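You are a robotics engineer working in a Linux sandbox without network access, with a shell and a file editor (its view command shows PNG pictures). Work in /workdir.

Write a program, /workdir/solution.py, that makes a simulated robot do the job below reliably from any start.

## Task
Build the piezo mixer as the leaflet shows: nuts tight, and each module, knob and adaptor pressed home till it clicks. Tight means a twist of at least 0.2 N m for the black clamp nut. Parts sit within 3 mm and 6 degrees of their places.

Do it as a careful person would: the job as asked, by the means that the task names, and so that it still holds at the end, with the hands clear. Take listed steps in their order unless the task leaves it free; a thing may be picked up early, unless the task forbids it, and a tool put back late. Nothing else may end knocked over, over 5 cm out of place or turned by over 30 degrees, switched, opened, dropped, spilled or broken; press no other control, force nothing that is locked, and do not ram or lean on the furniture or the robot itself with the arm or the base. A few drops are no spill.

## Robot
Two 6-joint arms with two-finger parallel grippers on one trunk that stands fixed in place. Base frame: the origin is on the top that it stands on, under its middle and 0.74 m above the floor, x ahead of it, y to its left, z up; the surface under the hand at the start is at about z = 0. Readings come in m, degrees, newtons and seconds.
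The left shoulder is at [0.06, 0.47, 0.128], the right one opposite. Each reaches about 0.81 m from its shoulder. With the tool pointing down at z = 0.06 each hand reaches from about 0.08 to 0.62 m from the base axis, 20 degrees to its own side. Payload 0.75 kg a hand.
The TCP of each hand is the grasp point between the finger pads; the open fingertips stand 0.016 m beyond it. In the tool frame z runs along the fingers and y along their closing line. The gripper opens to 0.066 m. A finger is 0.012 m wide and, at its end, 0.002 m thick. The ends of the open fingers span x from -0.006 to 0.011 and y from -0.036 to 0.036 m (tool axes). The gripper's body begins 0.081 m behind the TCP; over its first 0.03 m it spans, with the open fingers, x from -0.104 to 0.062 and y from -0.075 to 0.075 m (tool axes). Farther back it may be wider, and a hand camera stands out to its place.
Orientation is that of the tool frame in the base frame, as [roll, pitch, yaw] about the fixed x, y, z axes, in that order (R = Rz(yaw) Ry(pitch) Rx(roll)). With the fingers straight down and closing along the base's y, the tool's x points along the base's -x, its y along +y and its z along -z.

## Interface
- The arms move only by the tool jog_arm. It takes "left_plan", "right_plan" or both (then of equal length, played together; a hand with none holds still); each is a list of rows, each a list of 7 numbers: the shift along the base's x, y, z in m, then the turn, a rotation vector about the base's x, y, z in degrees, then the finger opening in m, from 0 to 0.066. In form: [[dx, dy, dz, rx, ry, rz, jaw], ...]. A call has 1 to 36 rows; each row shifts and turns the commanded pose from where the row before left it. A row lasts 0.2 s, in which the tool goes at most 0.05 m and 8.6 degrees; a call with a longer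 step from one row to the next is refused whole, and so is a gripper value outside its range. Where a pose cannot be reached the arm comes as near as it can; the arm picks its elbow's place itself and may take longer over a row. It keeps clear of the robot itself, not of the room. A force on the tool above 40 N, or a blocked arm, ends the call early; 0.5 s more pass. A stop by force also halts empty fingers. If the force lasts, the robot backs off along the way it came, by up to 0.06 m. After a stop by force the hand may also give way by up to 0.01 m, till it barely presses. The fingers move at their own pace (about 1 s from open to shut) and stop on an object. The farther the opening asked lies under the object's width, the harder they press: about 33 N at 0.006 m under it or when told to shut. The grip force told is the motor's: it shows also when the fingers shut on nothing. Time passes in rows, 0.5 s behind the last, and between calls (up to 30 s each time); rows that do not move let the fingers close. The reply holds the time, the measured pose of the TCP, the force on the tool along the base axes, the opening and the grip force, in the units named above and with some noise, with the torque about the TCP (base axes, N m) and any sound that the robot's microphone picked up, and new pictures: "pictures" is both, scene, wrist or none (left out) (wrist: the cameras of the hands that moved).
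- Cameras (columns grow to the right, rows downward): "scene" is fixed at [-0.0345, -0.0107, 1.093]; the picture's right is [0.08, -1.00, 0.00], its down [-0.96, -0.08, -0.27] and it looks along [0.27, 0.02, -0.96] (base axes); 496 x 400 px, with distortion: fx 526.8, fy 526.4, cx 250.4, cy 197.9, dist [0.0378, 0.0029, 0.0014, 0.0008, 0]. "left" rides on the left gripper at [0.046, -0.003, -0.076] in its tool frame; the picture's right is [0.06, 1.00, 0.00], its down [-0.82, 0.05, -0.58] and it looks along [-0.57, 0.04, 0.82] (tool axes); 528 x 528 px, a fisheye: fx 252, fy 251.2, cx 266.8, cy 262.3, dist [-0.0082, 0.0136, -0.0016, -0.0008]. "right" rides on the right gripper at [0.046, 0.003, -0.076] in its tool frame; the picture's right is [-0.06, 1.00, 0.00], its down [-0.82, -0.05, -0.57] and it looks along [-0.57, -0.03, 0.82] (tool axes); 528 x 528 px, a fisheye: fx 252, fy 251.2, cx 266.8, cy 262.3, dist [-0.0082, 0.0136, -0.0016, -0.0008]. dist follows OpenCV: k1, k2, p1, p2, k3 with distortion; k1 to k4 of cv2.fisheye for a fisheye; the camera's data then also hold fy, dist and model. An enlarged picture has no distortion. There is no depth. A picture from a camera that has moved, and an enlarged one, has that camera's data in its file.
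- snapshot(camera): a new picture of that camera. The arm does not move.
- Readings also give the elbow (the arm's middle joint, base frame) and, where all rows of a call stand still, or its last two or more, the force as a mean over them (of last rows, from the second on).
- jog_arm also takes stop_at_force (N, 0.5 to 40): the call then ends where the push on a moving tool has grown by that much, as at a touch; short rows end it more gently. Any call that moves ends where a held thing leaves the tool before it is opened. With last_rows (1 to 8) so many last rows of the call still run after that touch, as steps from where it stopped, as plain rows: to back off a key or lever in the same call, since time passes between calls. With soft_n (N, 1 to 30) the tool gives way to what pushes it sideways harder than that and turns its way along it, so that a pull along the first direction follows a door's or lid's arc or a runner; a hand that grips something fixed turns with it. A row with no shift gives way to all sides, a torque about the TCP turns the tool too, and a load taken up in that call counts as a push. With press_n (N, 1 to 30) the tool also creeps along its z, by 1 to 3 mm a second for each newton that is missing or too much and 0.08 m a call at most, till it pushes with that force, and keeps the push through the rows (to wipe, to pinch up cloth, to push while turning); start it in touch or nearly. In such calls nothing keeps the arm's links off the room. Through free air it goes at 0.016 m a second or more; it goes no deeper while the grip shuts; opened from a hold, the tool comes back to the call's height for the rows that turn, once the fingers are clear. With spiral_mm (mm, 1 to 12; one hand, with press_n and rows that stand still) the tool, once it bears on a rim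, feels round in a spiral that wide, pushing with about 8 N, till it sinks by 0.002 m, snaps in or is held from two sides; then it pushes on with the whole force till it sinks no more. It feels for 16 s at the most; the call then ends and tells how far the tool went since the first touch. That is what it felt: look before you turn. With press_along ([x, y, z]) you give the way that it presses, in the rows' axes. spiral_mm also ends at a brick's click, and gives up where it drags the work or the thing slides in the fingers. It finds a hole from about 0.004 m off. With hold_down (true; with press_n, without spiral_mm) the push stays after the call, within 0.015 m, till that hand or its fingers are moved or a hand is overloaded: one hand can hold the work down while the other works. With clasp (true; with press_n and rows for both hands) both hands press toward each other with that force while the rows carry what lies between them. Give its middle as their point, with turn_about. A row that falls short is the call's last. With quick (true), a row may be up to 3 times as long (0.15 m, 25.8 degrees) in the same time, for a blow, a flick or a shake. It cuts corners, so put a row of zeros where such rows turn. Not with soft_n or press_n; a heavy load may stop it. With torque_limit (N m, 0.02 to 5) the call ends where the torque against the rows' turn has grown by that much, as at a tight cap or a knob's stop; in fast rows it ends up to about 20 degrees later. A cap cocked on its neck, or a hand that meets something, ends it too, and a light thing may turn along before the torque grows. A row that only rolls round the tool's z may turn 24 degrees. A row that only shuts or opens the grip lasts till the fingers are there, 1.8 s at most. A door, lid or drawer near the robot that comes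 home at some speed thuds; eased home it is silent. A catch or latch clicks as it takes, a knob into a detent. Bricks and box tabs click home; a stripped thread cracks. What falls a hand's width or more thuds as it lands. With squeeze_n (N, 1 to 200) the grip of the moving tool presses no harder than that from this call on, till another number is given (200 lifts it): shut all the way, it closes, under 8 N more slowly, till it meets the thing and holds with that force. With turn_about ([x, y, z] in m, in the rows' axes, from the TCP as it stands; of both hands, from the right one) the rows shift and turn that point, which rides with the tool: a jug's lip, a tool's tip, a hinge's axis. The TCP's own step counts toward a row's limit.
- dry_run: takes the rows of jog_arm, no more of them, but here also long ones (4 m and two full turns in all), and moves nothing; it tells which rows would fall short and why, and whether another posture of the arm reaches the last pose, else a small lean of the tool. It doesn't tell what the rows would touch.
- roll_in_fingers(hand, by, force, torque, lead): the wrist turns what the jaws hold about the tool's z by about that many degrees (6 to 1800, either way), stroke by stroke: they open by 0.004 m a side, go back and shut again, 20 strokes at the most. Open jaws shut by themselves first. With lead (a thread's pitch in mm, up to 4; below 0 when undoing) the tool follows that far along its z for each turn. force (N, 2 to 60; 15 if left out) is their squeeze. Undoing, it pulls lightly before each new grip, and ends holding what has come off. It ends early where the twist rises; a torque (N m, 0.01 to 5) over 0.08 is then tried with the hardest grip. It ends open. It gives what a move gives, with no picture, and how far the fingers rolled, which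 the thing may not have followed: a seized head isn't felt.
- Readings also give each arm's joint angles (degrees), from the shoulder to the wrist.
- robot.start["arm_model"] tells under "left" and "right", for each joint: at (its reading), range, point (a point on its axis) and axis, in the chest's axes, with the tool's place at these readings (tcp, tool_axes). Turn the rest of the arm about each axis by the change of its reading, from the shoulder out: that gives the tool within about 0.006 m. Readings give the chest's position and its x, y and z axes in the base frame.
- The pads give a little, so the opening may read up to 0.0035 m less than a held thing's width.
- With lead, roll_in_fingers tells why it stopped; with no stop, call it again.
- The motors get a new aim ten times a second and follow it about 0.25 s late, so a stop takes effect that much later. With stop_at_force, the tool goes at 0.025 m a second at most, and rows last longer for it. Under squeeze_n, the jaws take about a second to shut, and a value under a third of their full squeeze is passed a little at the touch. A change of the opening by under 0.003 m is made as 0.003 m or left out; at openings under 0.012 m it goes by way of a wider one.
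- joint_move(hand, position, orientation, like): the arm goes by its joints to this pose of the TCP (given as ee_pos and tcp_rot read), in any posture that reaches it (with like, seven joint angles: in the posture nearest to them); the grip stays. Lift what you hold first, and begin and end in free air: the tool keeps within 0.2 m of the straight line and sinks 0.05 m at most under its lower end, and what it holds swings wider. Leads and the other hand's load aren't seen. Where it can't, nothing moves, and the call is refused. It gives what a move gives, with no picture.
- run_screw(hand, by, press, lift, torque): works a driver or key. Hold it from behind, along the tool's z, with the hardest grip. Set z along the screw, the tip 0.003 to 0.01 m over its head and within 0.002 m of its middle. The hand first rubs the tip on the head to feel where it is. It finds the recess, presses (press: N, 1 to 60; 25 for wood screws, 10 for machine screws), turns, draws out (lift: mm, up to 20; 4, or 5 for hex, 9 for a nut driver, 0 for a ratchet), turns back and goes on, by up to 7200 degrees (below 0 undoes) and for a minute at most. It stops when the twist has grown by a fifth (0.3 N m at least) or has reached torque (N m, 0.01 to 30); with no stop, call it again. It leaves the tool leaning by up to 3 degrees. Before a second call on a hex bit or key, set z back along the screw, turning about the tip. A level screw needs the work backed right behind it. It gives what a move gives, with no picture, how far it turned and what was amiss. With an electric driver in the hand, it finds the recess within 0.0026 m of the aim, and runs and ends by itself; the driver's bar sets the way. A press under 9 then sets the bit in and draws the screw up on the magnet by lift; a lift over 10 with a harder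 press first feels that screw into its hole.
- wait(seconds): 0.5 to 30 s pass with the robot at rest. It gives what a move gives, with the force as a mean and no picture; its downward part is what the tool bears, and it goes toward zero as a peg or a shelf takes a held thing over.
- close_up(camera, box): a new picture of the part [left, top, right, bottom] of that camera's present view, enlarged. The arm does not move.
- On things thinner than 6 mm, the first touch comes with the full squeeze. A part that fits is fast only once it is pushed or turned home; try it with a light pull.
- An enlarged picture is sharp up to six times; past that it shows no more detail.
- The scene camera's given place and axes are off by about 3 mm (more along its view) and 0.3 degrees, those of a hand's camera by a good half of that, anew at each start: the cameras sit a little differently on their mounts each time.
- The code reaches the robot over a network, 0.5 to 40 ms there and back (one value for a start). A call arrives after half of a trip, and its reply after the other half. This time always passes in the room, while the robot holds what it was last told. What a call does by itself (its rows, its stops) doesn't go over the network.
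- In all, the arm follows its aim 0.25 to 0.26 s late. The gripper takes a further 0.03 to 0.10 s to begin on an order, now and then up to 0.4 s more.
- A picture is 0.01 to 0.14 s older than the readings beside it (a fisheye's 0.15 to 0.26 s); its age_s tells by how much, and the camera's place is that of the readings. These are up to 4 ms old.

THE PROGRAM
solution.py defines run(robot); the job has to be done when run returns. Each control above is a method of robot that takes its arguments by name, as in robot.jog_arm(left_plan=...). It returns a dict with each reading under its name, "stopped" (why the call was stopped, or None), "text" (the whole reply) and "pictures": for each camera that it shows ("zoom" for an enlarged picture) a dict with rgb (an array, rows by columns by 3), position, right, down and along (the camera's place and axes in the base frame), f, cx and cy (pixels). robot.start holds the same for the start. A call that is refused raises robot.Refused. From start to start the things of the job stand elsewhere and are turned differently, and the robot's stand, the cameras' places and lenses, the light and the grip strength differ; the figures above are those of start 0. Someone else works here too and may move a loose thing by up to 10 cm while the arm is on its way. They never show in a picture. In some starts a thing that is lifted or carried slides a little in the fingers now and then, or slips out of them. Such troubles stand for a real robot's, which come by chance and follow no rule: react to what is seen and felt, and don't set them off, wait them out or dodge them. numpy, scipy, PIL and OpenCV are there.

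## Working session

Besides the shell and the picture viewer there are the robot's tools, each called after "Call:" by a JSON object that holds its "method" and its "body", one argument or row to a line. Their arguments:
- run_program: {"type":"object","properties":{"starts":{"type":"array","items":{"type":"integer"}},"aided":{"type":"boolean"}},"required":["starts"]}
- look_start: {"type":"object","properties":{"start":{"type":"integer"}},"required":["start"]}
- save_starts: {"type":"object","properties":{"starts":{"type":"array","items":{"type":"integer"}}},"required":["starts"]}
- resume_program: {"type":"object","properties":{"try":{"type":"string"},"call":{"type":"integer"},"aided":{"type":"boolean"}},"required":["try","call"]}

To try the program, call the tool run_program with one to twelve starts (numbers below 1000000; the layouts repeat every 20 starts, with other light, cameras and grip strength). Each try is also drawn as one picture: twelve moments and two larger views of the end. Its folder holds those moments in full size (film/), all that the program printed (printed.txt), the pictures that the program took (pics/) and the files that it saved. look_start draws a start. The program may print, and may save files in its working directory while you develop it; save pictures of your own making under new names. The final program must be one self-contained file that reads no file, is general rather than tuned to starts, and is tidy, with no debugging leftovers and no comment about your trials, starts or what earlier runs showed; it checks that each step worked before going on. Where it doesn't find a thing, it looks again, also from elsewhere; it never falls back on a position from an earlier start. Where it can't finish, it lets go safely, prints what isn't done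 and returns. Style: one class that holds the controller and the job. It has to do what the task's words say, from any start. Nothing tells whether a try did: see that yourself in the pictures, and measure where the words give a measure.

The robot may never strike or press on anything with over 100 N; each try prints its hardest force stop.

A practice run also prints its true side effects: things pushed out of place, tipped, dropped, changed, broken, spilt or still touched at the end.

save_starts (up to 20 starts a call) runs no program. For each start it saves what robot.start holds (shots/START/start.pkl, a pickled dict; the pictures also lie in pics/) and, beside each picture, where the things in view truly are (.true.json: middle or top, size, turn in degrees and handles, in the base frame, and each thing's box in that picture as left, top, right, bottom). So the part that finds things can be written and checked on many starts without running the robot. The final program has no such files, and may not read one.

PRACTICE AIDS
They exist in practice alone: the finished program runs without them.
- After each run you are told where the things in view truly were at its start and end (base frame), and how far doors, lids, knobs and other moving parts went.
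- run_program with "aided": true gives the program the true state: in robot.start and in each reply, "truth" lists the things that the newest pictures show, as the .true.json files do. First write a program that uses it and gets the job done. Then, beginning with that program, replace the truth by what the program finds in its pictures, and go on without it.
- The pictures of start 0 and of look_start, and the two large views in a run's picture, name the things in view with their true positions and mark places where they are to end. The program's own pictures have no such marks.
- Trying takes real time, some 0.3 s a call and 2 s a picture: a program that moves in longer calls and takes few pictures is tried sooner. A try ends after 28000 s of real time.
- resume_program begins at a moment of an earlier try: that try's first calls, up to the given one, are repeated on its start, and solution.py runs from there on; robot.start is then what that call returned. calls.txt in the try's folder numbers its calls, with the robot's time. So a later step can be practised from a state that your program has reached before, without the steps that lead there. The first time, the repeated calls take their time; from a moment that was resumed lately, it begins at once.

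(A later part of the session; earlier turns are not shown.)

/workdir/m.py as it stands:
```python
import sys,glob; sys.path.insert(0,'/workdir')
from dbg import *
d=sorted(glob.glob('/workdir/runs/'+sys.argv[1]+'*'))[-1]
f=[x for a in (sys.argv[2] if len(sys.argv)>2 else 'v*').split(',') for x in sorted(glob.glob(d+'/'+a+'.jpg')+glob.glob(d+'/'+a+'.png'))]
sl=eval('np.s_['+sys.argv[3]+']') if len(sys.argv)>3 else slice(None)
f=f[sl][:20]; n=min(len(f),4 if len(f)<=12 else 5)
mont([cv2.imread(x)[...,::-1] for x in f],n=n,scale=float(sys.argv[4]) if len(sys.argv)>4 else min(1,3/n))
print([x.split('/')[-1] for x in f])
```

Call:
{"method": "run_program", "body": {
  "starts": [360,361,362,363,364,365,366,367,368,369,370,371],
  "aided": true
}}

```text
start 360: the program ran to its end; ended at 2745 s after 1167 calls; force stops 0; side effects: none; picture: runs/046_start360/film.png
truly, at the start (base frame, m): locking bar middle [0.448, 0.01, 0.021], turned -90.0 degrees; red module middle [0.4, 0.361, 0.023], turned 120.0 degrees; yellow module middle [0.37, -0.155, 0.032], turned -94.0 degrees; green module middle [0.383, 0.23, 0.025], turned -93.0 degrees; blue module middle [0.376, -0.214, 0.025], turned -83.0 degrees; white module middle [0.496, 0.285, 0.019], turned 0.0 degrees; red gain knob middle [0.138, 0.221, 0.009], turned -92.0 degrees; yellow gain knob middle [0.209, 0.254, 0.018], turned 142.0 degrees; green gain knob middle [0.25, -0.299, 0.018], turned 130.0 degrees; blue gain knob middle [0.312, 0.194, 0.018], turned -51.0 degrees; white master knob middle [0.253, -0.378, 0.009], turned -55.0 degrees; gold jack adaptor middle [0.199, 0.076, 0.041], turned -88.0 degrees; gold jack adaptor middle [0.199, 0.032, 0.041], turned -89.0 degrees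; gold jack adaptor middle [0.199, -0.012, 0.041], turned -91.0 degrees; gold jack adaptor middle [0.199, -0.056, 0.041], turned -91.0 degrees; black clamp nut middle [0.532, -0.345, 0.007], turned 4.0 degrees
truly, at the end (base frame, m): locking bar middle [0.378, 0.009, 0.055], turned -90.0 degrees; red module middle [0.342, 0.082, 0.042], turned -90.0 degrees; yellow module middle [0.342, 0.046, 0.042], turned -90.0 degrees; green module middle [0.342, 0.01, 0.042], turned -90.0 degrees; blue module middle [0.342, -0.026, 0.042], turned -90.0 degrees; white module middle [0.342, -0.062, 0.042], turned -90.0 degrees; red gain knob middle [0.317, 0.081, 0.059], turned 34.0 degrees; yellow gain knob middle [0.317, 0.046, 0.059], turned 128.0 degrees; green gain knob middle [0.317, 0.01, 0.059], turned -103.0 degrees; blue gain knob middle [0.317, -0.027, 0.059], turned -20.0 degrees; white master knob middle [0.317, -0.062, 0.059], turned -79.0 degrees; gold jack adaptor middle [0.268, 0.082, 0.052], turned -77.0 degrees; gold jack adaptor middle [0.268, 0.046, 0.052], turned -79.0 degrees; gold jack adaptor middle [0.268, -0.026, 0.052], turned -80.0 degrees; gold jack adaptor middle [0.268, 0.01, 0.052], turned -68.0 degrees; black clamp nut middle [0.378, 0.116, 0.068], turned 97.0 degrees
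Trying again: the module slipped out of the right hand.
Trying again: the fingers did not close well on the knob.
Trying again: the adaptor is not quite home.
end calls 1167 t 2745 cpu 231 rss 224 left {}

start 361: the program ran to its end; ended at 2146 s after 943 calls; force stops 0; side effects: none; picture: runs/046_start361/film.png
truly, at the start (base frame, m): locking bar middle [0.398, 0.01, 0.021], turned -90.0 degrees; red module middle [0.365, 0.334, 0.025], turned 104.0 degrees; yellow module middle [0.32, -0.155, 0.032], turned -94.0 degrees; green module middle [0.32, 0.245, 0.032], turned -88.0 degrees; blue module middle [0.321, -0.22, 0.032], turned -90.0 degrees; white module middle [0.342, 0.174, 0.025], turned -80.0 degrees; red gain knob middle [0.251, 0.202, 0.018], turned -157.0 degrees; yellow gain knob middle [0.265, 0.287, 0.018], turned 91.0 degrees; green gain knob middle [0.121, -0.194, 0.018], turned -93.0 degrees; blue gain knob middle [0.13, 0.275, 0.018], turned 21.0 degrees; white master knob middle [0.189, -0.202, 0.018], turned 99.0 degrees; gold jack adaptor middle [0.149, 0.076, 0.041], turned -88.0 degrees; gold jack adaptor middle [0.149, 0.032, 0.041], turned -89.0 degrees; gold jack adaptor middle [0.149, -0.012, 0.041], turned -91.0 degrees; gold jack adaptor middle [0.149, -0.056, 0.041], turned -91.0 degrees; black clamp nut middle [0.411, -0.274, 0.016], turned 110.0 degrees
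truly, at the end (base frame, m): locking bar middle [0.327, 0.004, 0.055], turned -92.0 degrees; red module middle [0.294, 0.078, 0.042], turned -92.0 degrees; yellow module middle [0.293, 0.042, 0.042], turned -93.0 degrees; green module middle [0.291, 0.006, 0.042], turned -92.0 degrees; blue module middle [0.29, -0.03, 0.042], turned -92.0 degrees; white module middle [0.288, -0.066, 0.042], turned -92.0 degrees; red gain knob middle [0.269, 0.079, 0.059], turned -157.0 degrees; yellow gain knob middle [0.267, 0.043, 0.059], turned 52.0 degrees; green gain knob middle [0.266, 0.007, 0.059], turned -138.0 degrees; blue gain knob middle [0.264, -0.029, 0.059], turned 32.0 degrees; white master knob middle [0.263, -0.065, 0.059], turned 46.0 degrees; gold jack adaptor middle [0.22, 0.081, 0.052], turned -87.0 degrees; gold jack adaptor middle [0.218, 0.045, 0.052], turned -101.0 degrees; gold jack adaptor middle [0.217, 0.009, 0.052], turned -96.0 degrees; gold jack adaptor middle [0.215, -0.027, 0.052], turned -95.0 degrees; black clamp nut middle [0.322, -0.101, 0.068], turned 91.0 degrees
Trying again: the clamp nut is not where it had been.
end calls 943 t 2146 cpu 189 rss 216 left {}

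start 362: the program ran to its end; ended at 3092 s after 1318 calls; force stops 0; side effects: none; picture: runs/046_start362/film.png
truly, at the start (base frame, m): locking bar middle [0.448, -0.04, 0.021], turned -90.0 degrees; red module middle [0.356, 0.331, 0.02], turned 72.0 degrees; yellow module middle [0.512, -0.373, 0.023], turned 9.0 degrees; green module middle [0.37, 0.195, 0.032], turned -88.0 degrees; blue module middle [0.42, -0.217, 0.025], turned 35.0 degrees; white module middle [0.463, 0.266, 0.025], turned 118.0 degrees; red gain knob middle [0.319, 0.119, 0.018], turned -34.0 degrees; yellow gain knob middle [0.192, 0.349, 0.009], turned -40.0 degrees; green gain knob middle [0.232, -0.366, 0.018], turned -14.0 degrees; blue gain knob middle [0.189, 0.204, 0.018], turned -179.0 degrees; white master knob middle [0.249, -0.326, 0.018], turned 81.0 degrees; gold jack adaptor middle [0.199, 0.026, 0.041], turned -88.0 degrees; gold jack adaptor middle [0.199, -0.018, 0.041], turned -89.0 degrees; gold jack adaptor middle [0.199, -0.062, 0.041], turned -91.0 degrees; gold jack adaptor middle [0.199, -0.106, 0.041], turned -91.0 degrees; black clamp nut middle [0.555, -0.305, 0.007], turned -86.0 degrees
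truly, at the end (base frame, m): locking bar middle [0.377, -0.04, 0.055], turned -90.0 degrees; red module middle [0.342, 0.032, 0.042], turned -90.0 degrees; yellow module middle [0.342, -0.004, 0.042], turned -90.0 degrees; green module middle [0.342, -0.04, 0.042], turned -90.0 degrees; blue module middle [0.342, -0.076, 0.042], turned -90.0 degrees; white module middle [0.342, -0.112, 0.042], turned -90.0 degrees; red gain knob middle [0.316, 0.032, 0.059], turned -122.0 degrees; yellow gain knob middle [0.316, -0.004, 0.059], turned -1.0 degrees; green gain knob middle [0.316, -0.04, 0.059], turned -48.0 degrees; blue gain knob middle [0.317, -0.076, 0.059], turned -100.0 degrees; white master knob middle [0.317, -0.112, 0.059], turned 41.0 degrees; gold jack adaptor middle [0.267, 0.032, 0.052], turned -72.0 degrees; gold jack adaptor middle [0.267, -0.004, 0.052], turned -85.0 degrees; gold jack adaptor middle [0.268, -0.076, 0.052], turned -112.0 degrees; gold jack adaptor middle [0.267, -0.04, 0.052], turned -107.0 degrees; black clamp nut middle [0.377, 0.066, 0.068], turned 21.0 degrees
Trying again: the locking bar did not go in.
Trying again: the locking bar did not go in.
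end calls 1318 t 3092 cpu 318 rss 226 left {}

start 363: the program ran to its end; ended at 2463 s after 1099 calls; force stops 0; side effects: none; picture: runs/046_start363/film.png
truly, at the start (base frame, m): locking bar middle [0.498, -0.04, 0.021], turned -90.0 degrees; red module middle [0.461, 0.283, 0.025], turned 43.0 degrees; yellow module middle [0.421, -0.205, 0.032], turned -94.0 degrees; green module middle [0.42, 0.195, 0.032], turned -88.0 degrees; blue module middle [0.491, -0.313, 0.025], turned -67.0 degrees; white module middle [0.42, 0.13, 0.032], turned -86.0 degrees; red gain knob middle [0.298, 0.141, 0.018], turned 58.0 degrees; yellow gain knob middle [0.161, 0.232, 0.009], turned -79.0 degrees; green gain knob middle [0.26, -0.438, 0.009], turned 114.0 degrees; blue gain knob middle [0.274, 0.259, 0.018], turned 125.0 degrees; white master knob middle [0.257, -0.308, 0.018], turned 118.0 degrees; gold jack adaptor middle [0.249, 0.026, 0.041], turned -88.0 degrees; gold jack adaptor middle [0.249, -0.018, 0.041], turned -89.0 degrees; gold jack adaptor middle [0.249, -0.062, 0.041], turned -91.0 degrees; gold jack adaptor middle [0.249, -0.106, 0.041], turned -91.0 degrees; black clamp nut middle [0.51, -0.217, 0.016], turned -16.0 degrees
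truly, at the end (base frame, m): locking bar middle [0.425, -0.043, 0.055], turned 88.0 degrees; red module middle [0.392, 0.029, 0.042], turned -92.0 degrees; yellow module middle [0.391, -0.007, 0.042], turned -92.0 degrees; green module middle [0.39, -0.043, 0.042], turned -92.0 degrees; blue module middle [0.389, -0.079, 0.042], turned -92.0 degrees; white module middle [0.388, -0.115, 0.042], turned -91.0 degrees; red gain knob middle [0.367, 0.03, 0.059], turned 39.0 degrees; yellow gain knob middle [0.366, -0.006, 0.059], turned 138.0 degrees; green gain knob middle [0.365, -0.042, 0.059], turned 177.0 degrees; blue gain knob middle [0.363, -0.078, 0.059], turned 143.0 degrees; white master knob middle [0.362, -0.114, 0.059], turned 93.0 degrees; gold jack adaptor middle [0.318, 0.032, 0.052], turned -85.0 degrees; gold jack adaptor middle [0.317, -0.004, 0.052], turned -95.0 degrees; gold jack adaptor middle [0.314, -0.076, 0.052], turned -113.0 degrees; gold jack adaptor middle [0.316, -0.04, 0.052], turned -84.0 degrees; black clamp nut middle [0.429, 0.062, 0.068], turned -76.0 degrees
Trying again: the locking bar did not go down on its studs.
Trying again: the locking bar did not go down on its studs.
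end calls 1099 t 2463 cpu 216 rss 214 left {}

start 364: the program ran to its end; ended at 2542 s after 1105 calls; force stops 0; side effects: none; picture: runs/046_start364/film.png
truly, at the start (base frame, m): locking bar middle [0.448, -0.04, 0.021], turned -90.0 degrees; red module middle [0.427, 0.324, 0.016], turned 80.0 degrees; yellow module middle [0.37, -0.205, 0.032], turned -94.0 degrees; green module middle [0.37, 0.195, 0.032], turned -88.0 degrees; blue module middle [0.371, -0.27, 0.032], turned -90.0 degrees; white module middle [0.37, 0.13, 0.032], turned -86.0 degrees; red gain knob middle [0.255, 0.356, 0.009], turned 178.0 degrees; yellow gain knob middle [0.31, 0.324, 0.009], turned -54.0 degrees; green gain knob middle [0.192, -0.232, 0.018], turned -42.0 degrees; blue gain knob middle [0.221, 0.262, 0.018], turned 10.0 degrees; white master knob middle [0.335, -0.313, 0.018], turned 120.0 degrees; gold jack adaptor middle [0.199, 0.026, 0.041], turned -88.0 degrees; gold jack adaptor middle [0.199, -0.018, 0.041], turned -89.0 degrees; gold jack adaptor middle [0.199, -0.062, 0.041], turned -91.0 degrees; gold jack adaptor middle [0.199, -0.106, 0.041], turned -91.0 degrees; black clamp nut middle [0.427, -0.344, 0.016], turned 58.0 degrees
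truly, at the end (base frame, m): locking bar middle [0.378, -0.041, 0.055], turned -90.0 degrees; red module middle [0.343, 0.031, 0.042], turned -90.0 degrees; yellow module middle [0.343, -0.005, 0.042], turned -90.0 degrees; green module middle [0.343, -0.041, 0.042], turned -90.0 degrees; blue module middle [0.342, -0.077, 0.042], turned -91.0 degrees; white module middle [0.342, -0.113, 0.042], turned -91.0 degrees; red gain knob middle [0.318, 0.031, 0.059], turned 174.0 degrees; yellow gain knob middle [0.317, -0.005, 0.059], turned 3.0 degrees; green gain knob middle [0.317, -0.041, 0.059], turned -84.0 degrees; blue gain knob middle [0.317, -0.077, 0.059], turned -139.0 degrees; white master knob middle [0.317, -0.113, 0.059], turned 103.0 degrees; gold jack adaptor middle [0.269, 0.032, 0.052], turned -75.0 degrees; gold jack adaptor middle [0.268, -0.004, 0.052], turned -74.0 degrees; gold jack adaptor middle [0.268, -0.04, 0.052], turned -82.0 degrees; gold jack adaptor middle [0.268, -0.077, 0.052], turned -85.0 degrees; black clamp nut middle [0.379, 0.065, 0.068], turned -153.0 degrees
Trying again: the knob is not quite home.
Trying again: the knob is not where it had been.
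end calls 1105 t 2542 cpu 218 rss 223 left {}

start 365: the program ran to its end; ended at 2497 s after 1064 calls; force stops 0; side effects: none; picture: runs/046_start365/film.png
truly, at the start (base frame, m): locking bar middle [0.448, -0.04, 0.021], turned -90.0 degrees; red module middle [0.379, 0.239, 0.025], turned 12.0 degrees; yellow module middle [0.407, -0.237, 0.025], turned 161.0 degrees; green module middle [0.485, 0.223, 0.023], turned -32.0 degrees; blue module middle [0.448, -0.407, 0.021], turned -147.0 degrees; white module middle [0.367, 0.144, 0.025], turned -73.0 degrees; red gain knob middle [0.187, 0.284, 0.018], turned -80.0 degrees; yellow gain knob middle [0.293, 0.195, 0.018], turned 92.0 degrees; green gain knob middle [0.191, -0.29, 0.018], turned -150.0 degrees; blue gain knob middle [0.223, 0.356, 0.009], turned 110.0 degrees; white master knob middle [0.225, -0.247, 0.018], turned -31.0 degrees; gold jack adaptor middle [0.199, 0.026, 0.041], turned -88.0 degrees; gold jack adaptor middle [0.199, -0.018, 0.041], turned -89.0 degrees; gold jack adaptor middle [0.199, -0.062, 0.041], turned -91.0 degrees; gold jack adaptor middle [0.199, -0.106, 0.041], turned -91.0 degrees; black clamp nut middle [0.484, -0.289, 0.009], turned -47.0 degrees
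truly, at the end (base frame, m): locking bar middle [0.376, -0.034, 0.055], turned -87.0 degrees; red module middle [0.337, 0.036, 0.042], turned -87.0 degrees; yellow module middle [0.338, 0.0, 0.042], turned -87.0 degrees; green module middle [0.34, -0.036, 0.042], turned -87.0 degrees; blue module middle [0.342, -0.072, 0.042], turned -88.0 degrees; white module middle [0.343, -0.108, 0.042], turned -88.0 degrees; red gain knob middle [0.311, 0.035, 0.059], turned -56.0 degrees; yellow gain knob middle [0.313, -0.001, 0.059], turned -14.0 degrees; green gain knob middle [0.314, -0.037, 0.059], turned -150.0 degrees; blue gain knob middle [0.316, -0.073, 0.059], turned 103.0 degrees; white master knob middle [0.318, -0.109, 0.059], turned -20.0 degrees; gold jack adaptor middle [0.262, 0.032, 0.052], turned -81.0 degrees; gold jack adaptor middle [0.264, -0.003, 0.052], turned -83.0 degrees; gold jack adaptor middle [0.267, -0.075, 0.052], turned -101.0 degrees; gold jack adaptor middle [0.265, -0.039, 0.052], turned -98.0 degrees; black clamp nut middle [0.371, 0.071, 0.068], turned 26.0 degrees

end calls 1064 t 2497 cpu 204 rss 217 left {}

start 366: the program ran to its end; ended at 2947 s after 1257 calls; force stops 0; side effects: none; picture: runs/046_start366/film.png
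truly, at the start (base frame, m): locking bar middle [0.498, 0.01, 0.021], turned -90.0 degrees; red module middle [0.491, 0.307, 0.025], turned -91.0 degrees; yellow module middle [0.434, -0.225, 0.025], turned 171.0 degrees; green module middle [0.443, 0.387, 0.016], turned -58.0 degrees; blue module middle [0.541, -0.316, 0.023], turned 55.0 degrees; white module middle [0.42, 0.18, 0.032], turned -86.0 degrees; red gain knob middle [0.217, 0.22, 0.018], turned 61.0 degrees; yellow gain knob middle [0.25, 0.341, 0.018], turned -91.0 degrees; green gain knob middle [0.4, -0.378, 0.009], turned 14.0 degrees; blue gain knob middle [0.3, 0.256, 0.018], turned 29.0 degrees; white master knob middle [0.275, -0.226, 0.018], turned -79.0 degrees; gold jack adaptor middle [0.249, 0.076, 0.041], turned -88.0 degrees; gold jack adaptor middle [0.249, 0.032, 0.041], turned -89.0 degrees; gold jack adaptor middle [0.249, -0.012, 0.041], turned -91.0 degrees; gold jack adaptor middle [0.249, -0.056, 0.041], turned -91.0 degrees; black clamp nut middle [0.444, -0.34, 0.009], turned -75.0 degrees
truly, at the end (base frame, m): locking bar middle [0.428, 0.006, 0.055], turned -91.0 degrees; red module middle [0.395, 0.08, 0.042], turned -91.0 degrees; yellow module middle [0.394, 0.044, 0.042], turned -91.0 degrees; green module middle [0.393, 0.008, 0.042], turned -92.0 degrees; blue module middle [0.392, -0.028, 0.042], turned -92.0 degrees; white module middle [0.391, -0.064, 0.042], turned -92.0 degrees; red gain knob middle [0.369, 0.08, 0.059], turned 110.0 degrees; yellow gain knob middle [0.368, 0.044, 0.059], turned -94.0 degrees; green gain knob middle [0.367, 0.008, 0.059], turned -34.0 degrees; blue gain knob middle [0.366, -0.027, 0.059], turned 41.0 degrees; white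 master knob middle [0.365, -0.064, 0.059], turned -68.0 degrees; gold jack adaptor middle [0.32, 0.082, 0.052], turned -73.0 degrees; gold jack adaptor middle [0.319, 0.046, 0.052], turned -76.0 degrees; gold jack adaptor middle [0.318, 0.01, 0.052], turned -74.0 degrees; gold jack adaptor middle [0.317, -0.026, 0.052], turned -75.0 degrees; black clamp nut middle [0.425, -0.099, 0.068], turned -129.0 degrees
Trying again: the module is not where it had been.
Trying again: the module slipped out of the left hand.
end calls 1257 t 2947 cpu 235 rss 219 left {}

start 367: the program ran to its end; ended at 3269 s after 1437 calls; force stops 0; side effects: none; picture: runs/046_start367/film.png
truly, at the start (base frame, m): locking bar middle [0.498, 0.01, 0.021], turned -90.0 degrees; red module middle [0.47, 0.401, 0.016], turned 98.0 degrees; yellow module middle [0.421, -0.155, 0.032], turned -94.0 degrees; green module middle [0.523, 0.271, 0.025], turned -103.0 degrees; blue module middle [0.421, -0.22, 0.032], turned -90.0 degrees; white module middle [0.42, 0.18, 0.032], turned -86.0 degrees; red gain knob middle [0.058, 0.112, 0.009], turned -84.0 degrees; yellow gain knob middle [0.256, 0.217, 0.018], turned 136.0 degrees; green gain knob middle [0.328, -0.145, 0.018], turned -71.0 degrees; blue gain knob middle [0.307, 0.385, 0.009], turned -22.0 degrees; white master knob middle [0.404, -0.411, 0.009], turned -154.0 degrees; gold jack adaptor middle [0.249, 0.076, 0.041], turned -88.0 degrees; gold jack adaptor middle [0.249, 0.032, 0.041], turned -89.0 degrees; gold jack adaptor middle [0.249, -0.012, 0.041], turned -91.0 degrees; gold jack adaptor middle [0.249, -0.056, 0.041], turned -91.0 degrees; black clamp nut middle [0.468, -0.338, 0.011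], turned -82.0 degrees
truly, at the end (base frame, m): locking bar middle [0.425, 0.006, 0.055], turned 89.0 degrees; red module middle [0.392, 0.08, 0.042], turned -91.0 degrees; yellow module middle [0.391, 0.044, 0.042], turned -91.0 degrees; green module middle [0.39, 0.008, 0.042], turned -92.0 degrees; blue module middle [0.389, -0.028, 0.042], turned -91.0 degrees; white module middle [0.389, -0.064, 0.042], turned -91.0 degrees; red gain knob middle [0.366, 0.08, 0.059], turned -46.0 degrees; yellow gain knob middle [0.366, 0.044, 0.059], turned 103.0 degrees; green gain knob middle [0.365, 0.009, 0.059], turned -137.0 degrees; blue gain knob middle [0.364, -0.028, 0.059], turned 8.0 degrees; white master knob middle [0.363, -0.064, 0.059], turned -142.0 degrees; gold jack adaptor middle [0.317, 0.082, 0.052], turned -88.0 degrees; gold jack adaptor middle [0.317, 0.046, 0.052], turned -94.0 degrees; gold jack adaptor middle [0.315, -0.026, 0.052], turned -106.0 degrees; gold jack adaptor middle [0.316, 0.01, 0.052], turned -78.0 degrees; black clamp nut middle [0.423, -0.099, 0.068], turned 26.0 degrees
Trying again: the locking bar did not go in.
Trying again: the locking bar did not go in.
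Trying again: the locking bar did not go in.
Trying again: the locking bar did not go down on its studs.
end calls 1437 t 3269 cpu 243 rss 215 left {}

start 368: the program ran to its end; ended at 2643 s after 1141 calls; force stops 0; side effects: none; picture: runs/046_start368/film.png
truly, at the start (base frame, m): locking bar middle [0.448, -0.04, 0.021], turned -90.0 degrees; red module middle [0.358, 0.358, 0.016], turned 116.0 degrees; yellow module middle [0.401, -0.252, 0.025], turned -145.0 degrees; green module middle [0.396, 0.19, 0.025], turned -79.0 degrees; blue module middle [0.442, -0.413, 0.021], turned -169.0 degrees; white module middle [0.449, 0.263, 0.025], turned -67.0 degrees; red gain knob middle [0.278, 0.314, 0.009], turned 175.0 degrees; yellow gain knob middle [0.1, 0.245, 0.009], turned -44.0 degrees; green gain knob middle [0.258, -0.224, 0.018], turned 74.0 degrees; blue gain knob middle [0.205, 0.166, 0.018], turned 160.0 degrees; white master knob middle [0.195, -0.23, 0.018], turned 85.0 degrees; gold jack adaptor middle [0.199, 0.026, 0.041], turned -88.0 degrees; gold jack adaptor middle [0.199, -0.018, 0.041], turned -89.0 degrees; gold jack adaptor middle [0.199, -0.062, 0.041], turned -91.0 degrees; gold jack adaptor middle [0.199, -0.106, 0.041], turned -91.0 degrees; black clamp nut middle [0.357, -0.389, 0.009], turned -152.0 degrees
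truly, at the end (base frame, m): locking bar middle [0.378, -0.039, 0.055], turned -90.0 degrees; red module middle [0.342, 0.032, 0.042], turned -90.0 degrees; yellow module middle [0.342, -0.004, 0.042], turned -90.0 degrees; green module middle [0.342, -0.04, 0.042], turned -90.0 degrees; blue module middle [0.342, -0.076, 0.042], turned -90.0 degrees; white module middle [0.343, -0.112, 0.042], turned -90.0 degrees; red gain knob middle [0.316, 0.032, 0.059], turned 70.0 degrees; yellow gain knob middle [0.317, -0.004, 0.059], turned -3.0 degrees; green gain knob middle [0.317, -0.04, 0.059], turned 60.0 degrees; blue gain knob middle [0.317, -0.076, 0.059], turned 39.0 degrees; white master knob middle [0.317, -0.112, 0.059], turned 33.0 degrees; gold jack adaptor middle [0.267, 0.032, 0.052], turned -85.0 degrees; gold jack adaptor middle [0.267, -0.004, 0.052], turned -104.0 degrees; gold jack adaptor middle [0.268, -0.076, 0.052], turned -104.0 degrees; gold jack adaptor middle [0.268, -0.04, 0.052], turned -104.0 degrees; black clamp nut middle [0.377, 0.066, 0.068], turned 142.0 degrees

end calls 1141 t 2643 cpu 216 rss 214 left {}

start 369: the program ran to its end; ended at 2256 s after 985 calls; force stops 0; side effects: none; picture: runs/046_start369/film.png
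truly, at the start (base frame, m): locking bar middle [0.448, -0.04, 0.021], turned -90.0 degrees; red module middle [0.37, 0.26, 0.032], turned -86.0 degrees; yellow module middle [0.414, -0.243, 0.025], turned -4.0 degrees; green module middle [0.37, 0.195, 0.032], turned -88.0 degrees; blue module middle [0.377, -0.417, 0.016], turned 42.0 degrees; white module middle [0.413, 0.33, 0.016], turned -74.0 degrees; red gain knob middle [0.206, 0.174, 0.018], turned -174.0 degrees; yellow gain knob middle [0.33, 0.118, 0.018], turned -134.0 degrees; green gain knob middle [0.259, -0.422, 0.009], turned -134.0 degrees; blue gain knob middle [0.207, 0.356, 0.009], turned 169.0 degrees; white master knob middle [0.232, -0.269, 0.018], turned -166.0 degrees; gold jack adaptor middle [0.199, 0.026, 0.041], turned -88.0 degrees; gold jack adaptor middle [0.199, -0.018, 0.041], turned -89.0 degrees; gold jack adaptor middle [0.199, -0.062, 0.041], turned -91.0 degrees; gold jack adaptor middle [0.199, -0.106, 0.041], turned -91.0 degrees; black clamp nut middle [0.359, -0.216, 0.016], turned 42.0 degrees
truly, at the end (base frame, m): locking bar middle [0.38, -0.041, 0.055], turned -90.0 degrees; red module middle [0.344, 0.031, 0.042], turned -91.0 degrees; yellow module middle [0.344, -0.005, 0.042], turned -91.0 degrees; green module middle [0.344, -0.041, 0.042], turned -90.0 degrees; blue module middle [0.343, -0.077, 0.042], turned -90.0 degrees; white module middle [0.343, -0.113, 0.042], turned -90.0 degrees; red gain knob middle [0.319, 0.031, 0.059], turned -131.0 degrees; yellow gain knob middle [0.318, -0.005, 0.059], turned 92.0 degrees; green gain knob middle [0.318, -0.041, 0.059], turned -126.0 degrees; blue gain knob middle [0.318, -0.077, 0.059], turned 31.0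 degrees; white master knob middle [0.318, -0.113, 0.059], turned -151.0 degrees; gold jack adaptor middle [0.27, 0.032, 0.052], turned -84.0 degrees; gold jack adaptor middle [0.27, -0.004, 0.052], turned -78.0 degrees; gold jack adaptor middle [0.269, -0.04, 0.052], turned -83.0 degrees; gold jack adaptor middle [0.269, -0.076, 0.052], turned -82.0 degrees; black clamp nut middle [0.378, -0.148, 0.068], turned 26.0 degrees

end calls 985 t 2256 cpu 202 rss 217 left {}

start 370: the program ran to its end; ended at 2232 s after 993 calls; force stops 0; side effects: none; picture: runs/046_start370/film.png
truly, at the start (base frame, m): locking bar middle [0.398, 0.01, 0.021], turned -90.0 degrees; red module middle [0.312, 0.323, 0.025], turned -143.0 degrees; yellow module middle [0.32, -0.155, 0.032], turned -94.0 degrees; green module middle [0.32, 0.245, 0.032], turned -88.0 degrees; blue module middle [0.322, -0.291, 0.025], turned -13.0 degrees; white module middle [0.32, 0.18, 0.032], turned -86.0 degrees; red gain knob middle [0.148, 0.214, 0.018], turned 74.0 degrees; yellow gain knob middle [0.201, 0.229, 0.018], turned -77.0 degrees; green gain knob middle [0.186, -0.374, 0.009], turned 71.0 degrees; blue gain knob middle [0.05, 0.225, 0.009], turned 110.0 degrees; white master knob middle [0.234, -0.27, 0.018], turned -114.0 degrees; gold jack adaptor middle [0.149, 0.076, 0.041], turned -88.0 degrees; gold jack adaptor middle [0.149, 0.032, 0.041], turned -89.0 degrees; gold jack adaptor middle [0.149, -0.012, 0.041], turned -91.0 degrees; gold jack adaptor middle [0.149, -0.056, 0.041], turned -91.0 degrees; black clamp nut middle [0.408, -0.325, 0.016], turned 78.0 degrees
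truly, at the end (base frame, m): locking bar middle [0.324, 0.002, 0.055], turned -93.0 degrees; red module middle [0.293, 0.076, 0.042], turned -93.0 degrees; yellow module middle [0.291, 0.04, 0.042], turned -94.0 degrees; green module middle [0.289, 0.004, 0.042], turned -93.0 degrees; blue module middle [0.286, -0.031, 0.042], turned -94.0 degrees; white module middle [0.284, -0.067, 0.042], turned -93.0 degrees; red gain knob middle [0.268, 0.078, 0.059], turned 118.0 degrees; yellow gain knob middle [0.265, 0.042, 0.059], turned -109.0 degrees; green gain knob middle [0.263, 0.006, 0.059], turned 29.0 degrees; blue gain knob middle [0.261, -0.03, 0.059], turned -162.0 degrees; white master knob middle [0.259, -0.066, 0.059], turned -151.0 degrees; gold jack adaptor middle [0.219, 0.081, 0.052], turned -76.0 degrees; gold jack adaptor middle [0.217, 0.045, 0.052], turned -88.0 degrees; gold jack adaptor middle [0.214, 0.009, 0.052], turned -101.0 degrees; gold jack adaptor middle [0.212, -0.027, 0.052], turned -89.0 degrees; black clamp nut middle [0.317, -0.104, 0.068], turned 49.0 degrees

end calls 993 t 2232 cpu 190 rss 214 left {}

start 371: the program ran to its end; ended at 2480 s after 1113 calls; force stops 0; side effects: none; picture: runs/046_start371/film.png
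truly, at the start (base frame, m): locking bar middle [0.448, -0.04, 0.021], turned -90.0 degrees; red module middle [0.381, 0.323, 0.022], turned 37.0 degrees; yellow module middle [0.371, -0.205, 0.032], turned -94.0 degrees; green module middle [0.37, 0.195, 0.032], turned -88.0 degrees; blue module middle [0.415, -0.417, 0.016], turned 38.0 degrees; white module middle [0.37, 0.13, 0.032], turned -86.0 degrees; red gain knob middle [0.206, 0.261, 0.018], turned -23.0 degrees; yellow gain knob middle [0.312, 0.295, 0.018], turned 138.0 degrees; green gain knob middle [0.181, -0.247, 0.018], turned 26.0 degrees; blue gain knob middle [0.174, 0.192, 0.018], turned -18.0 degrees; white master knob middle [0.277, -0.321, 0.018], turned 31.0 degrees; gold jack adaptor middle [0.199, 0.026, 0.041], turned -88.0 degrees; gold jack adaptor middle [0.199, -0.018, 0.041], turned -89.0 degrees; gold jack adaptor middle [0.199, -0.062, 0.041], turned -91.0 degrees; gold jack adaptor middle [0.199, -0.106, 0.041], turned -91.0 degrees; black clamp nut middle [0.5, -0.322, 0.007], turned 127.0 degrees
truly, at the end (base frame, m): locking bar middle [0.38, -0.042, 0.055], turned -91.0 degrees; red module middle [0.345, 0.03, 0.042], turned -91.0 degrees; yellow module middle [0.344, -0.006, 0.042], turned -91.0 degrees; green module middle [0.344, -0.042, 0.042], turned -91.0 degrees; blue module middle [0.343, -0.078, 0.042], turned -91.0 degrees; white module middle [0.342, -0.114, 0.042], turned -91.0 degrees; red gain knob middle [0.32, 0.03, 0.059], turned 0.0 degrees; yellow gain knob middle [0.319, -0.006, 0.059], turned 123.0 degrees; green gain knob middle [0.318, -0.042, 0.059], turned -2.0 degrees; blue gain knob middle [0.317, -0.077, 0.059], turned -147.0 degrees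; white master knob middle [0.317, -0.113, 0.059], turned 15.0 degrees; gold jack adaptor middle [0.271, 0.032, 0.052], turned -76.0 degrees; gold jack adaptor middle [0.27, -0.004, 0.052], turned -77.0 degrees; gold jack adaptor middle [0.268, -0.076, 0.052], turned -115.0 degrees; gold jack adaptor middle [0.269, -0.04, 0.052], turned -103.0 degrees; black clamp nut middle [0.377, -0.149, 0.068], turned 143.0 degrees
Trying again: the locking bar slipped out of the right hand.
end calls 1113 t 2480 cpu 208 rss 224 left {}
```

```bash
cd /workdir; python tmp/barstat.py 046; grep -H "\] holes" runs/046_*/log.txt | sed 's/runs.046_start//; s/.log.txt//' | cut -c1-100; for s in 362 363 367; do echo == $s; awk '/move locking bar/{f=1} /clamp nut/{if(f)exit} f' runs/046_start$s/log.txt | grep -E "\] (move|console|over|in|nudge|deep|lay|holes|held|seated|upright)|^Trying" | sed -E 's/\[ *[0-9.]+ +-?[0-9.]+ +[0-9.]+ *\] tilt/tilt/' | cut -c1-125 | head -42; done
```

```text
046 middle [0.68 0.69 0.69 0.7  0.71 0.74 0.76 0.79 0.82 0.84 0.85 0.86 0.9 ]
 near [0.75 0.78 0.81 0.82 0.82 0.83 0.83 0.83 0.84 0.84 0.84 0.85 0.85 0.85
 0.86 0.86 0.87 0.91 0.93]
 seated [0.69 0.85 0.85 0.87 0.88 0.88 0.88 0.89 0.9  0.9  0.91 0.92]
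  module 180 share [0.62 0.71 0.82 0.93] |dx| [0.2 0.9 2. ] |dy| [0.2 0.6 1.3]
  bar 67 share [0.55 0.57 0.66 0.72] |dx| [0.2 0.9 1.1] |dy| [0.2 0.7 1. ]
  nut 72 share [0.61 0.64 0.75 0.8 ] |dx| [0.3 1.3 2. ] |dy| [0.3 1.2 1.7]
  knob 185 share [0.52 0.62 0.7  0.78] |dx| [0.2 0.8 2.1] |dy| [0.2 0.6 1.2]
  adaptor 147 share [0.56 0.61 0.7  0.78] |dx| [0.2 0.9 1.2] |dy| [0.2 0.5 2. ]
360:[545] holes [ 0.33  0.12  1.44  0.24 -0.13  0.91]
361:[419] holes [ 0.02 -0.16  1.06  0.16  0.15  0.71]
362:[746] holes [ 0.62  0.37  0.24  0.28 -0.38  1.11]
363:[484] holes [ 1.04 -0.24 25.95  1.43  0.22 27.2 ]
363:[543] holes [ 1.22  5.19  2.33  0.01 -5.36  5.99]
363:[577] holes [ 0.12  0.3   1.3   0.28 -0.3   0.15]
364:[451] holes [ 0.8   1.96  0.63  0.32 -1.98  1.76]
365:[517] holes [ 1.36  0.18  0.39  1.08 -0.19  1.29]
366:[547] holes [ 0.64 -1.04  0.63  0.06  1.03  0.64]
367:[645] holes [ 0.5   0.34 25.94  0.25 -0.34 26.62]
367:[709] holes [ 0.57  1.65  0.35  0.11 -1.67  2.91]
368:[542] holes [ 1.16 -0.55  0.57  0.48  0.54  1.39]
369:[456] holes [ 0.4   0.29  0.71  0.94 -0.31  1.91]
370:[424] holes [ 0.32  0.75  0.54  1.04 -0.75  0.38]
371:[473] holes [ 0.63  1.26  0.42  0.91 -1.26  0.76]
== 362
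[630] move locking bar right w14 tilt 0->0 cost 14 only
[644] held locking bar 0.81/96 tilt 1 yaw -1 d [-1.39 -0.03  0.47 -0.43  0.   -0.5 ] 0.81/96 0.83/106
[644] move locking bar right w14 tilt 1->0 cost 16 only
[648] held locking bar 0.84/104 tilt 0 yaw -0 d [ 0.49 -0.    0.08 -0.08 -0.01  0.06] 0.84/104 0.84/105
[649] console 0.57 [-1.03  0.24  0.04  0.13 -0.11 -0.05]
[654] held locking bar 0.87/109 tilt 1 yaw -0 d [-0.17  2.84 -0.36 -0.46  0.    0.08] 0.82/91 0.87/109
[655] console 0.64 [ 0.03 -0.57  0.22  0.08 -0.04 -0.06]
[658] over [-0.06 -0.01 -0.33  0.17  0.02 -0.01] F [-0.1  1.3  1.1] gap 13.2
[659] in [-0.09 -0.56 -3.23  0.17 -0.18 -0.02] F [-0.8 -1.6  9.2] gap 13.2
[662] nudge [ -0.28  -0.31 -27.34   0.07   0.02  -0.02] F [-4.4 -4.7 -1.2] gap 13.2
Trying again: the locking bar did not go in.
[663] move locking bar right w14 tilt 1->1 cost 20 only
[668] held locking bar 0.82/118 tilt 0 yaw 180 d [ 1.31 -0.75  0.13  0.05 -0.01  0.14] 0.82/118 0.85/129
[669] console 0.68 [ 0.98 -0.15  0.13 -0.04  0.03  0.  ]
[674] held locking bar 0.82/122 tilt 0 yaw 180 d [-0.05 -0.94 -0.13  0.05 -0.01  0.07] 0.82/122 0.84/130
[675] console 0.70 [-0.14  0.09 -0.4  -0.05 -0.   -0.02]
[683] over [ 0.64  1.15  0.18 -0.06  0.11 -0.02] F [0.5 1.6 0.7] gap 13.2
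[684] in [ 0.18  1.16 -4.2  -0.27  0.3  -0.04] F [ 3.2  3.5 14.2] gap 13.2
[689] nudge [  0.16   1.43 -28.32   0.05  -0.09  -0.03] F [-1.3  0.4  4.4] gap 13.2
Trying again: the locking bar did not go in.
[690] move locking bar right w14 tilt 1->1 cost 30 tilt 0 yaw 0
[696] held locking bar 0.83/94 tilt 1 yaw 0 d [-1.4  -0.08 -1.34  0.62  0.03  0.24] 0.83/94 0.83/104
[707] move locking bar right w14 tilt 0->0 cost 20 only
[720] held locking bar 0.87/95 tilt 1 yaw 0 d [-0.75  0.33 -0.06  0.39 -0.    0.35] 0.87/95 0.86/91
[720] move locking bar right w14 tilt 0->0 cost 15 only
[724] held locking bar 0.87/95 tilt 0 yaw -0 d [-0.25  0.   -0.16 -0.16 -0.   -0.01] 0.87/95 0.89/102
[725] console 0.55 [-0.77  0.51 -0.04  0.16 -0.14  0.06]
[729] held locking bar 0.86/92 tilt 0 yaw -0 d [0.07 0.1  0.05 0.12 0.   0.01] 0.86/92 0.89/102
[730] console 0.59 [ 0.05 -0.17  0.06  0.03 -0.06 -0.03]
[735] over [-0.06 -0.24 -0.07 -0.05  0.19 -0.08] F [0.  1.5 1.3] gap 13.2
[736] in [-0.54 -0.88 -1.06 -0.14 -0.11 -0.11] F [0.5 2.8 1.3] gap 13.2
[737] deep [-0.61 -0.17  0.83 -0.24 -0.11 -0.25] F [-0.2  0.5  2.3] gap 13.2
[743] lay [ 0.17  0.7  -1.56  0.11  0.14  0.28] F [0.2 0.9 4.8] gap 13.2
[745] held locking bar 0.88/86 tilt 0 yaw -0 d [-0.11 -0.75  1.87 -0.47  0.01 -0.12] 0.84/72 0.88/86
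[746] console 0.65 [ 0.23 -0.44 -0.13  0.01  0.02 -0.09]
[746] holes [ 0.62  0.37  0.24  0.28 -0.38  1.11]
[749] console 0.60 [-0.27  0.46  0.35  0.04 -0.08  0.1 ]
[751] seated locking bar 0.89/167 tilt 0 yaw -0 d [-0.14  0.09 -0.24  0.23 -0.14  0.08] [-0.04  0.   -0.15 -0.18  0.07  0.23]
== 363
[440] move locking bar right w14 tilt 10->10 cost 101 only
[455] held locking bar 0.91/153 tilt 0 yaw 0 d [-0.4  -2.08  0.62  0.97  0.02 -0.05] 0.85/119 0.91/153
[455] move locking bar right w14 tilt 9->9 cost 17 only
[458] held locking bar 0.85/122 tilt 0 yaw 0 d [ 0.12  0.29  0.44 -0.15  0.01 -0.02] 0.85/122 0.89/132
[459] console 0.64 [ 0.84 -0.39 -0.4  -0.17  0.12 -0.12]
[463] held locking bar 0.88/133 tilt 0 yaw 0 d [-0.19  0.15  0.29  0.02 -0.    0.01] 0.88/133 0.89/134
[464] console 0.66 [-0.05  0.06 -0.28 -0.08  0.07 -0.01]
[467] over [-0.1   0.08 -0.85 -0.15  0.04  0.07] F [1.4 1.1 1.5] gap 13.2
[468] in [ 0.69  0.81 -2.85 -0.14  0.14  0.02] F [ 3.   1.7 12.3] gap 13.2
[469] deep [  4.53   2.13 -14.91  -1.1    1.44  -0.16] F [-0.2 -1.1 20.3] gap 13.2
[472] lay [-0.47  0.14 26.62  0.44  0.16 -0.18] F [-4.7 -5.2 -0.3] gap 13.2
[479] lay [-0.53  0.12 26.57  0.05  0.36 -0.28] F [-5.2 -4.6 -0.5] gap 13.2
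[483] held locking bar 0.88/133 tilt 0 yaw -0 d [ 0.3  -0.2   0.24 -0.5  -0.01 -0.35] 0.88/133 0.82/107
[484] console 0.67 [ 0.06  0.15  0.18 -0.02  0.02  0.04]
[484] holes [ 1.04 -0.24 25.95  1.43  0.22 27.2 ]
Trying again: the locking bar did not go down on its studs.
[485] move locking bar right w14 tilt 10->10 cost 33 tilt 0 yaw 150
[490] held locking bar 0.89/110 tilt 0 yaw 150 d [ 1.35  0.29 -0.72 -0.14 -0.03  0.  ] 0.89/110 0.89/113
[498] move locking bar right w14 tilt 0->0 cost 14 only
[511] held locking bar 0.82/114 tilt 5 yaw 149 d [ 1.45  0.26  0.07  0.13  0.03 -0.36] 0.82/114 0.83/119
[511] move locking bar right w14 tilt 5->0 cost 15 only
[517] held locking bar 0.78/94 tilt 0 yaw -180 d [-0.09 -0.29 -0.19  0.14  0.02 -0.03] 0.78/94 0.78/95
[518] console 0.61 [-0.65 -0.36 -0.19  0.12 -0.11 -0.1 ]
[523] held locking bar 0.77/93 tilt 0 yaw -179 d [-0.06 -0.16  0.25 -0.01  0.02  0.01] 0.77/93 0.81/97
[524] console 0.63 [ 0.04  0.01  0.24  0.05 -0.08  0.  ]
[530] over [-0.42 -0.14  0.34  0.14 -0.04 -0.05] F [1.7 1.6 0.6] gap 13.2
[531] in [ 0.7  -0.15  2.96 -0.06  0.17 -0.14] F [1.6 1.9 1.1] gap 13.2
[532] deep [ 0.67 -0.36 -2.05  0.04  0.07 -0.22] F [ 0.9 -0.3  0.4] gap 13.2
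[539] lay [   0.33   -0.68   -1.1     0.21    0.2  -179.65] F [2.7 4.1 9.4] gap 13.2
[542] held locking bar 0.81/93 tilt 3 yaw -179 d [ 0.51  4.83  2.66 -2.16 -0.02  0.07] 0.77/80 0.81/93
[543] console 0.60 [-0.77 -0.24 -0.28  0.04 -0.03  0.09]
[543] holes [ 1.22  5.19  2.33  0.01 -5.36  5.99]
Trying again: the locking bar did not go down on its studs.
[544] move locking bar right w14 tilt 2->2 cost 40 tilt 0 yaw 180
[548] held locking bar 0.82/110 tilt 1 yaw -180 d [-0.27 -5.07 -2.97  1.55  0.02 -0.13] 0.56/32 0.82/110
[548] move locking bar right w14 tilt 2->0 cost 30 only
[553] held locking bar 0.80/106 tilt 1 yaw -179 d [-0.23 -0.05  0.06  0.03 -0.01  0.  ] 0.80/106 0.80/105
[554] console 0.58 [ 0.63  0.23  0.37  0.02 -0.04 -0.08]
[559] held locking bar 0.80/105 tilt 1 yaw -180 d [ 0.34  0.11 -0.05  0.08  0.   -0.03] 0.80/105 0.80/105
[560] console 0.62 [-0.23 -0.01  0.06  0.01 -0.04  0.  ]
[564] over [-0.15 -0.22  0.68  0.13  0.13 -0.13] F [1.4 2.1 0.7] gap 13.2
[565] in [ 0.35 -0.02  1.3   0.03  0.24 -0.21] F [1.5 2.2 1.5] gap 13.2
== 367
[436] move locking bar left w14 tilt 20->20 cost 27 only
[453] held locking bar 0.86/87 tilt 1 yaw 0 d [ 0.37 -0.02  1.21  0.48 -0.02 -0.09] 0.86/87 0.87/92
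[453] move locking bar left w14 tilt 21->21 cost 41 tilt 0 yaw 0
[457] held locking bar 0.85/86 tilt 1 yaw 0 d [ 0.04 -0.01 -0.08  0.04  0.01  0.04] 0.85/86 0.86/83
[465] move locking bar right w14 tilt 10->10 cost 19 only
[484] held locking bar 0.82/89 tilt 1 yaw 0 d [-1.08  0.03  0.75  0.07 -0.03 -0.24] 0.82/89 0.84/96
[484] move locking bar right w14 tilt 11->10 cost 19 only
[489] held locking bar 0.79/88 tilt 1 yaw 0 d [-0.3   0.01  0.67 -0.32 -0.02  0.1 ] 0.79/88 0.81/101
[490] console 0.59 [-0.51 -0.18  0.04  0.1  -0.36 -0.03]
[495] held locking bar 0.83/99 tilt 0 yaw -0 d [ 0.3   2.86 -0.3  -0.33  0.   -0.04] 0.81/86 0.83/99
[496] console 0.66 [ 0.05  0.03  0.03  0.   -0.22 -0.01]
[502] over [-0.14  0.01 -0.25  0.12 -0.06  0.03] F [-1.7 -2.1  0.7] gap 13.3
[503] in [-1.14 -0.7  -3.28  0.13 -0.36 -0.02] F [1.5 2.5 9.9] gap 13.3
[507] nudge [ -4.98   0.34 -27.21  -0.06  -0.18   0.08] F [-7.1 -6.4 -0.3] gap 13.3
Trying again: the locking bar did not go in.
[508] move locking bar right w14 tilt 11->11 cost 36 tilt 0 yaw 0
[513] held locking bar 0.81/102 tilt 0 yaw -0 d [-0.27  0.23 -0.49  0.12  0.02 -0.03] 0.81/102 0.80/102
[523] move locking bar left w14 tilt 10->10 cost 22 only
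[541] held locking bar 0.83/112 tilt 1 yaw -1 d [ 0.28  0.51  1.07 -0.01 -0.05 -0.13] 0.83/112 0.82/109
[541] move locking bar left w14 tilt 11->10 cost 19 only
[546] held locking bar 0.84/114 tilt 1 yaw 1 d [ 0.07  0.36  0.27  0.3  -0.04  0.09] 0.84/114 0.85/118
[547] console 0.72 [ 0.76 -0.41 -0.   -0.01  0.01 -0.04]
[552] held locking bar 0.85/113 tilt 0 yaw -0 d [ 0.05  0.27  0.16 -0.12 -0.02  0.07] 0.85/113 0.84/116
[553] console 0.70 [-0.22 -0.18 -0.09 -0.05  0.   -0.02]
[555] over [-0.14 -0.11 -0.46 -0.02 -0.02  0.05] F [ 1.7 -2.3  2.1] gap 13.3
[556] in [-2.4   0.38 -3.41 -0.22 -0.22  0.03] F [ 3.8 -4.4 13.6] gap 13.3
[560] nudge [ -6.73   0.26 -27.02  -0.12  -0.12   0.03] F [ 2.6 -1.8  8. ] gap 13.3
Trying again: the locking bar did not go in.
[561] move locking bar left w14 tilt 10->10 cost 33 only
[565] held locking bar 0.85/119 tilt 0 yaw -0 d [ 0.03  0.16  0.36 -0.57 -0.01  0.15] 0.85/119 0.85/122
[566] console 0.68 [ 0.38  0.03  0.52  0.03 -0.06 -0.01]
[571] held locking bar 0.85/126 tilt 0 yaw -0 d [ 0.23  0.1   0.11  0.03 -0.   -0.05] 0.85/126 0.85/127
[572] console 0.69 [-0.02  0.11 -0.15 -0.04  0.03  0.02]
[580] over [-1.12  0.88  0.49 -0.13  0.04 -0.  ] F [ 2.5 -1.8  2.5] gap 13.3
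[581] in [-2.08  1.06 -3.39 -0.35 -0.16 -0.13] F [ 3.9 -3.  12.6] gap 13.3
[585] nudge [ -5.89   0.94 -27.09  -0.15   0.04  -0.12] F [-0.4 -0.1  5. ] gap 13.3
Trying again: the locking bar did not go in.
[586] move locking bar left w14 tilt 9->10 cost 38 tilt 0 yaw 60
[591] held locking bar 0.79/105 tilt 1 yaw 61 d [-0.05  0.93 -0.31 -1.32  0.01  0.09] 0.55/35 0.79/105
[602] move locking bar left w14 tilt 10->10 cost 25 only
[616] held locking bar 0.93/145 tilt 1 yaw 60 d [ 0.49 -0.19  1.01 -0.09  0.01 -0.03] 0.93/145 0.93/142
[616] move locking bar left w14 tilt 9->10 cost 19 only
```

```bash
cd /workdir && for r in 039 044; do for d in runs/${r}_*; do awk '/move locking bar/{f=1} /move clamp nut/{if(f)exit} f' $d/log.txt | grep -E "\] (spiral|in) |^Trying" | cut -c1-70 | tr '\n' '|'; echo " ${d##*start}"; done; done | grep -E "spiral|Trying"; python m.py 046_start362 'v0648*,v0654*,v0668*,v0729*,v0745*,v0751*' : 1.0
```

```text
[485] in [ 0.36 -0.96 -3.02 -0.07 -0.11 -0.22] F [-0.3 -0.6  2. ] gap |[486] spiral [ 0.27 -0.84  0.21  0.03 -0.08  0.29] F [-0.5  0.1  1.8] | 238
[359] in [-0.16  0.25 -3.06 -0.02  0.18  0.06] F [1.5 0.2 9.8] gap 13.|[360] spiral [ -3.12   3.35 -19.38   0.61   0.74  -0.76] F [ 1.4 -1.3 |Trying again: the locking bar is not quite home.| 314
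[476] in [-0.21  0.07 -2.97 -0.15 -0.38  0.2 ] F [ 2.3  3.7 13.1] gap |[477] spiral [-1.91 -0.86  1.43 -0.21 -2.3   0.01] F [ 0.1 -0.5  2.2] | 332
['v0648_held.jpg', 'v0654_held.jpg', 'v0668_held.jpg', 'v0729_held.jpg', 'v0745_held.jpg', 'v0751_seated.jpg']
```

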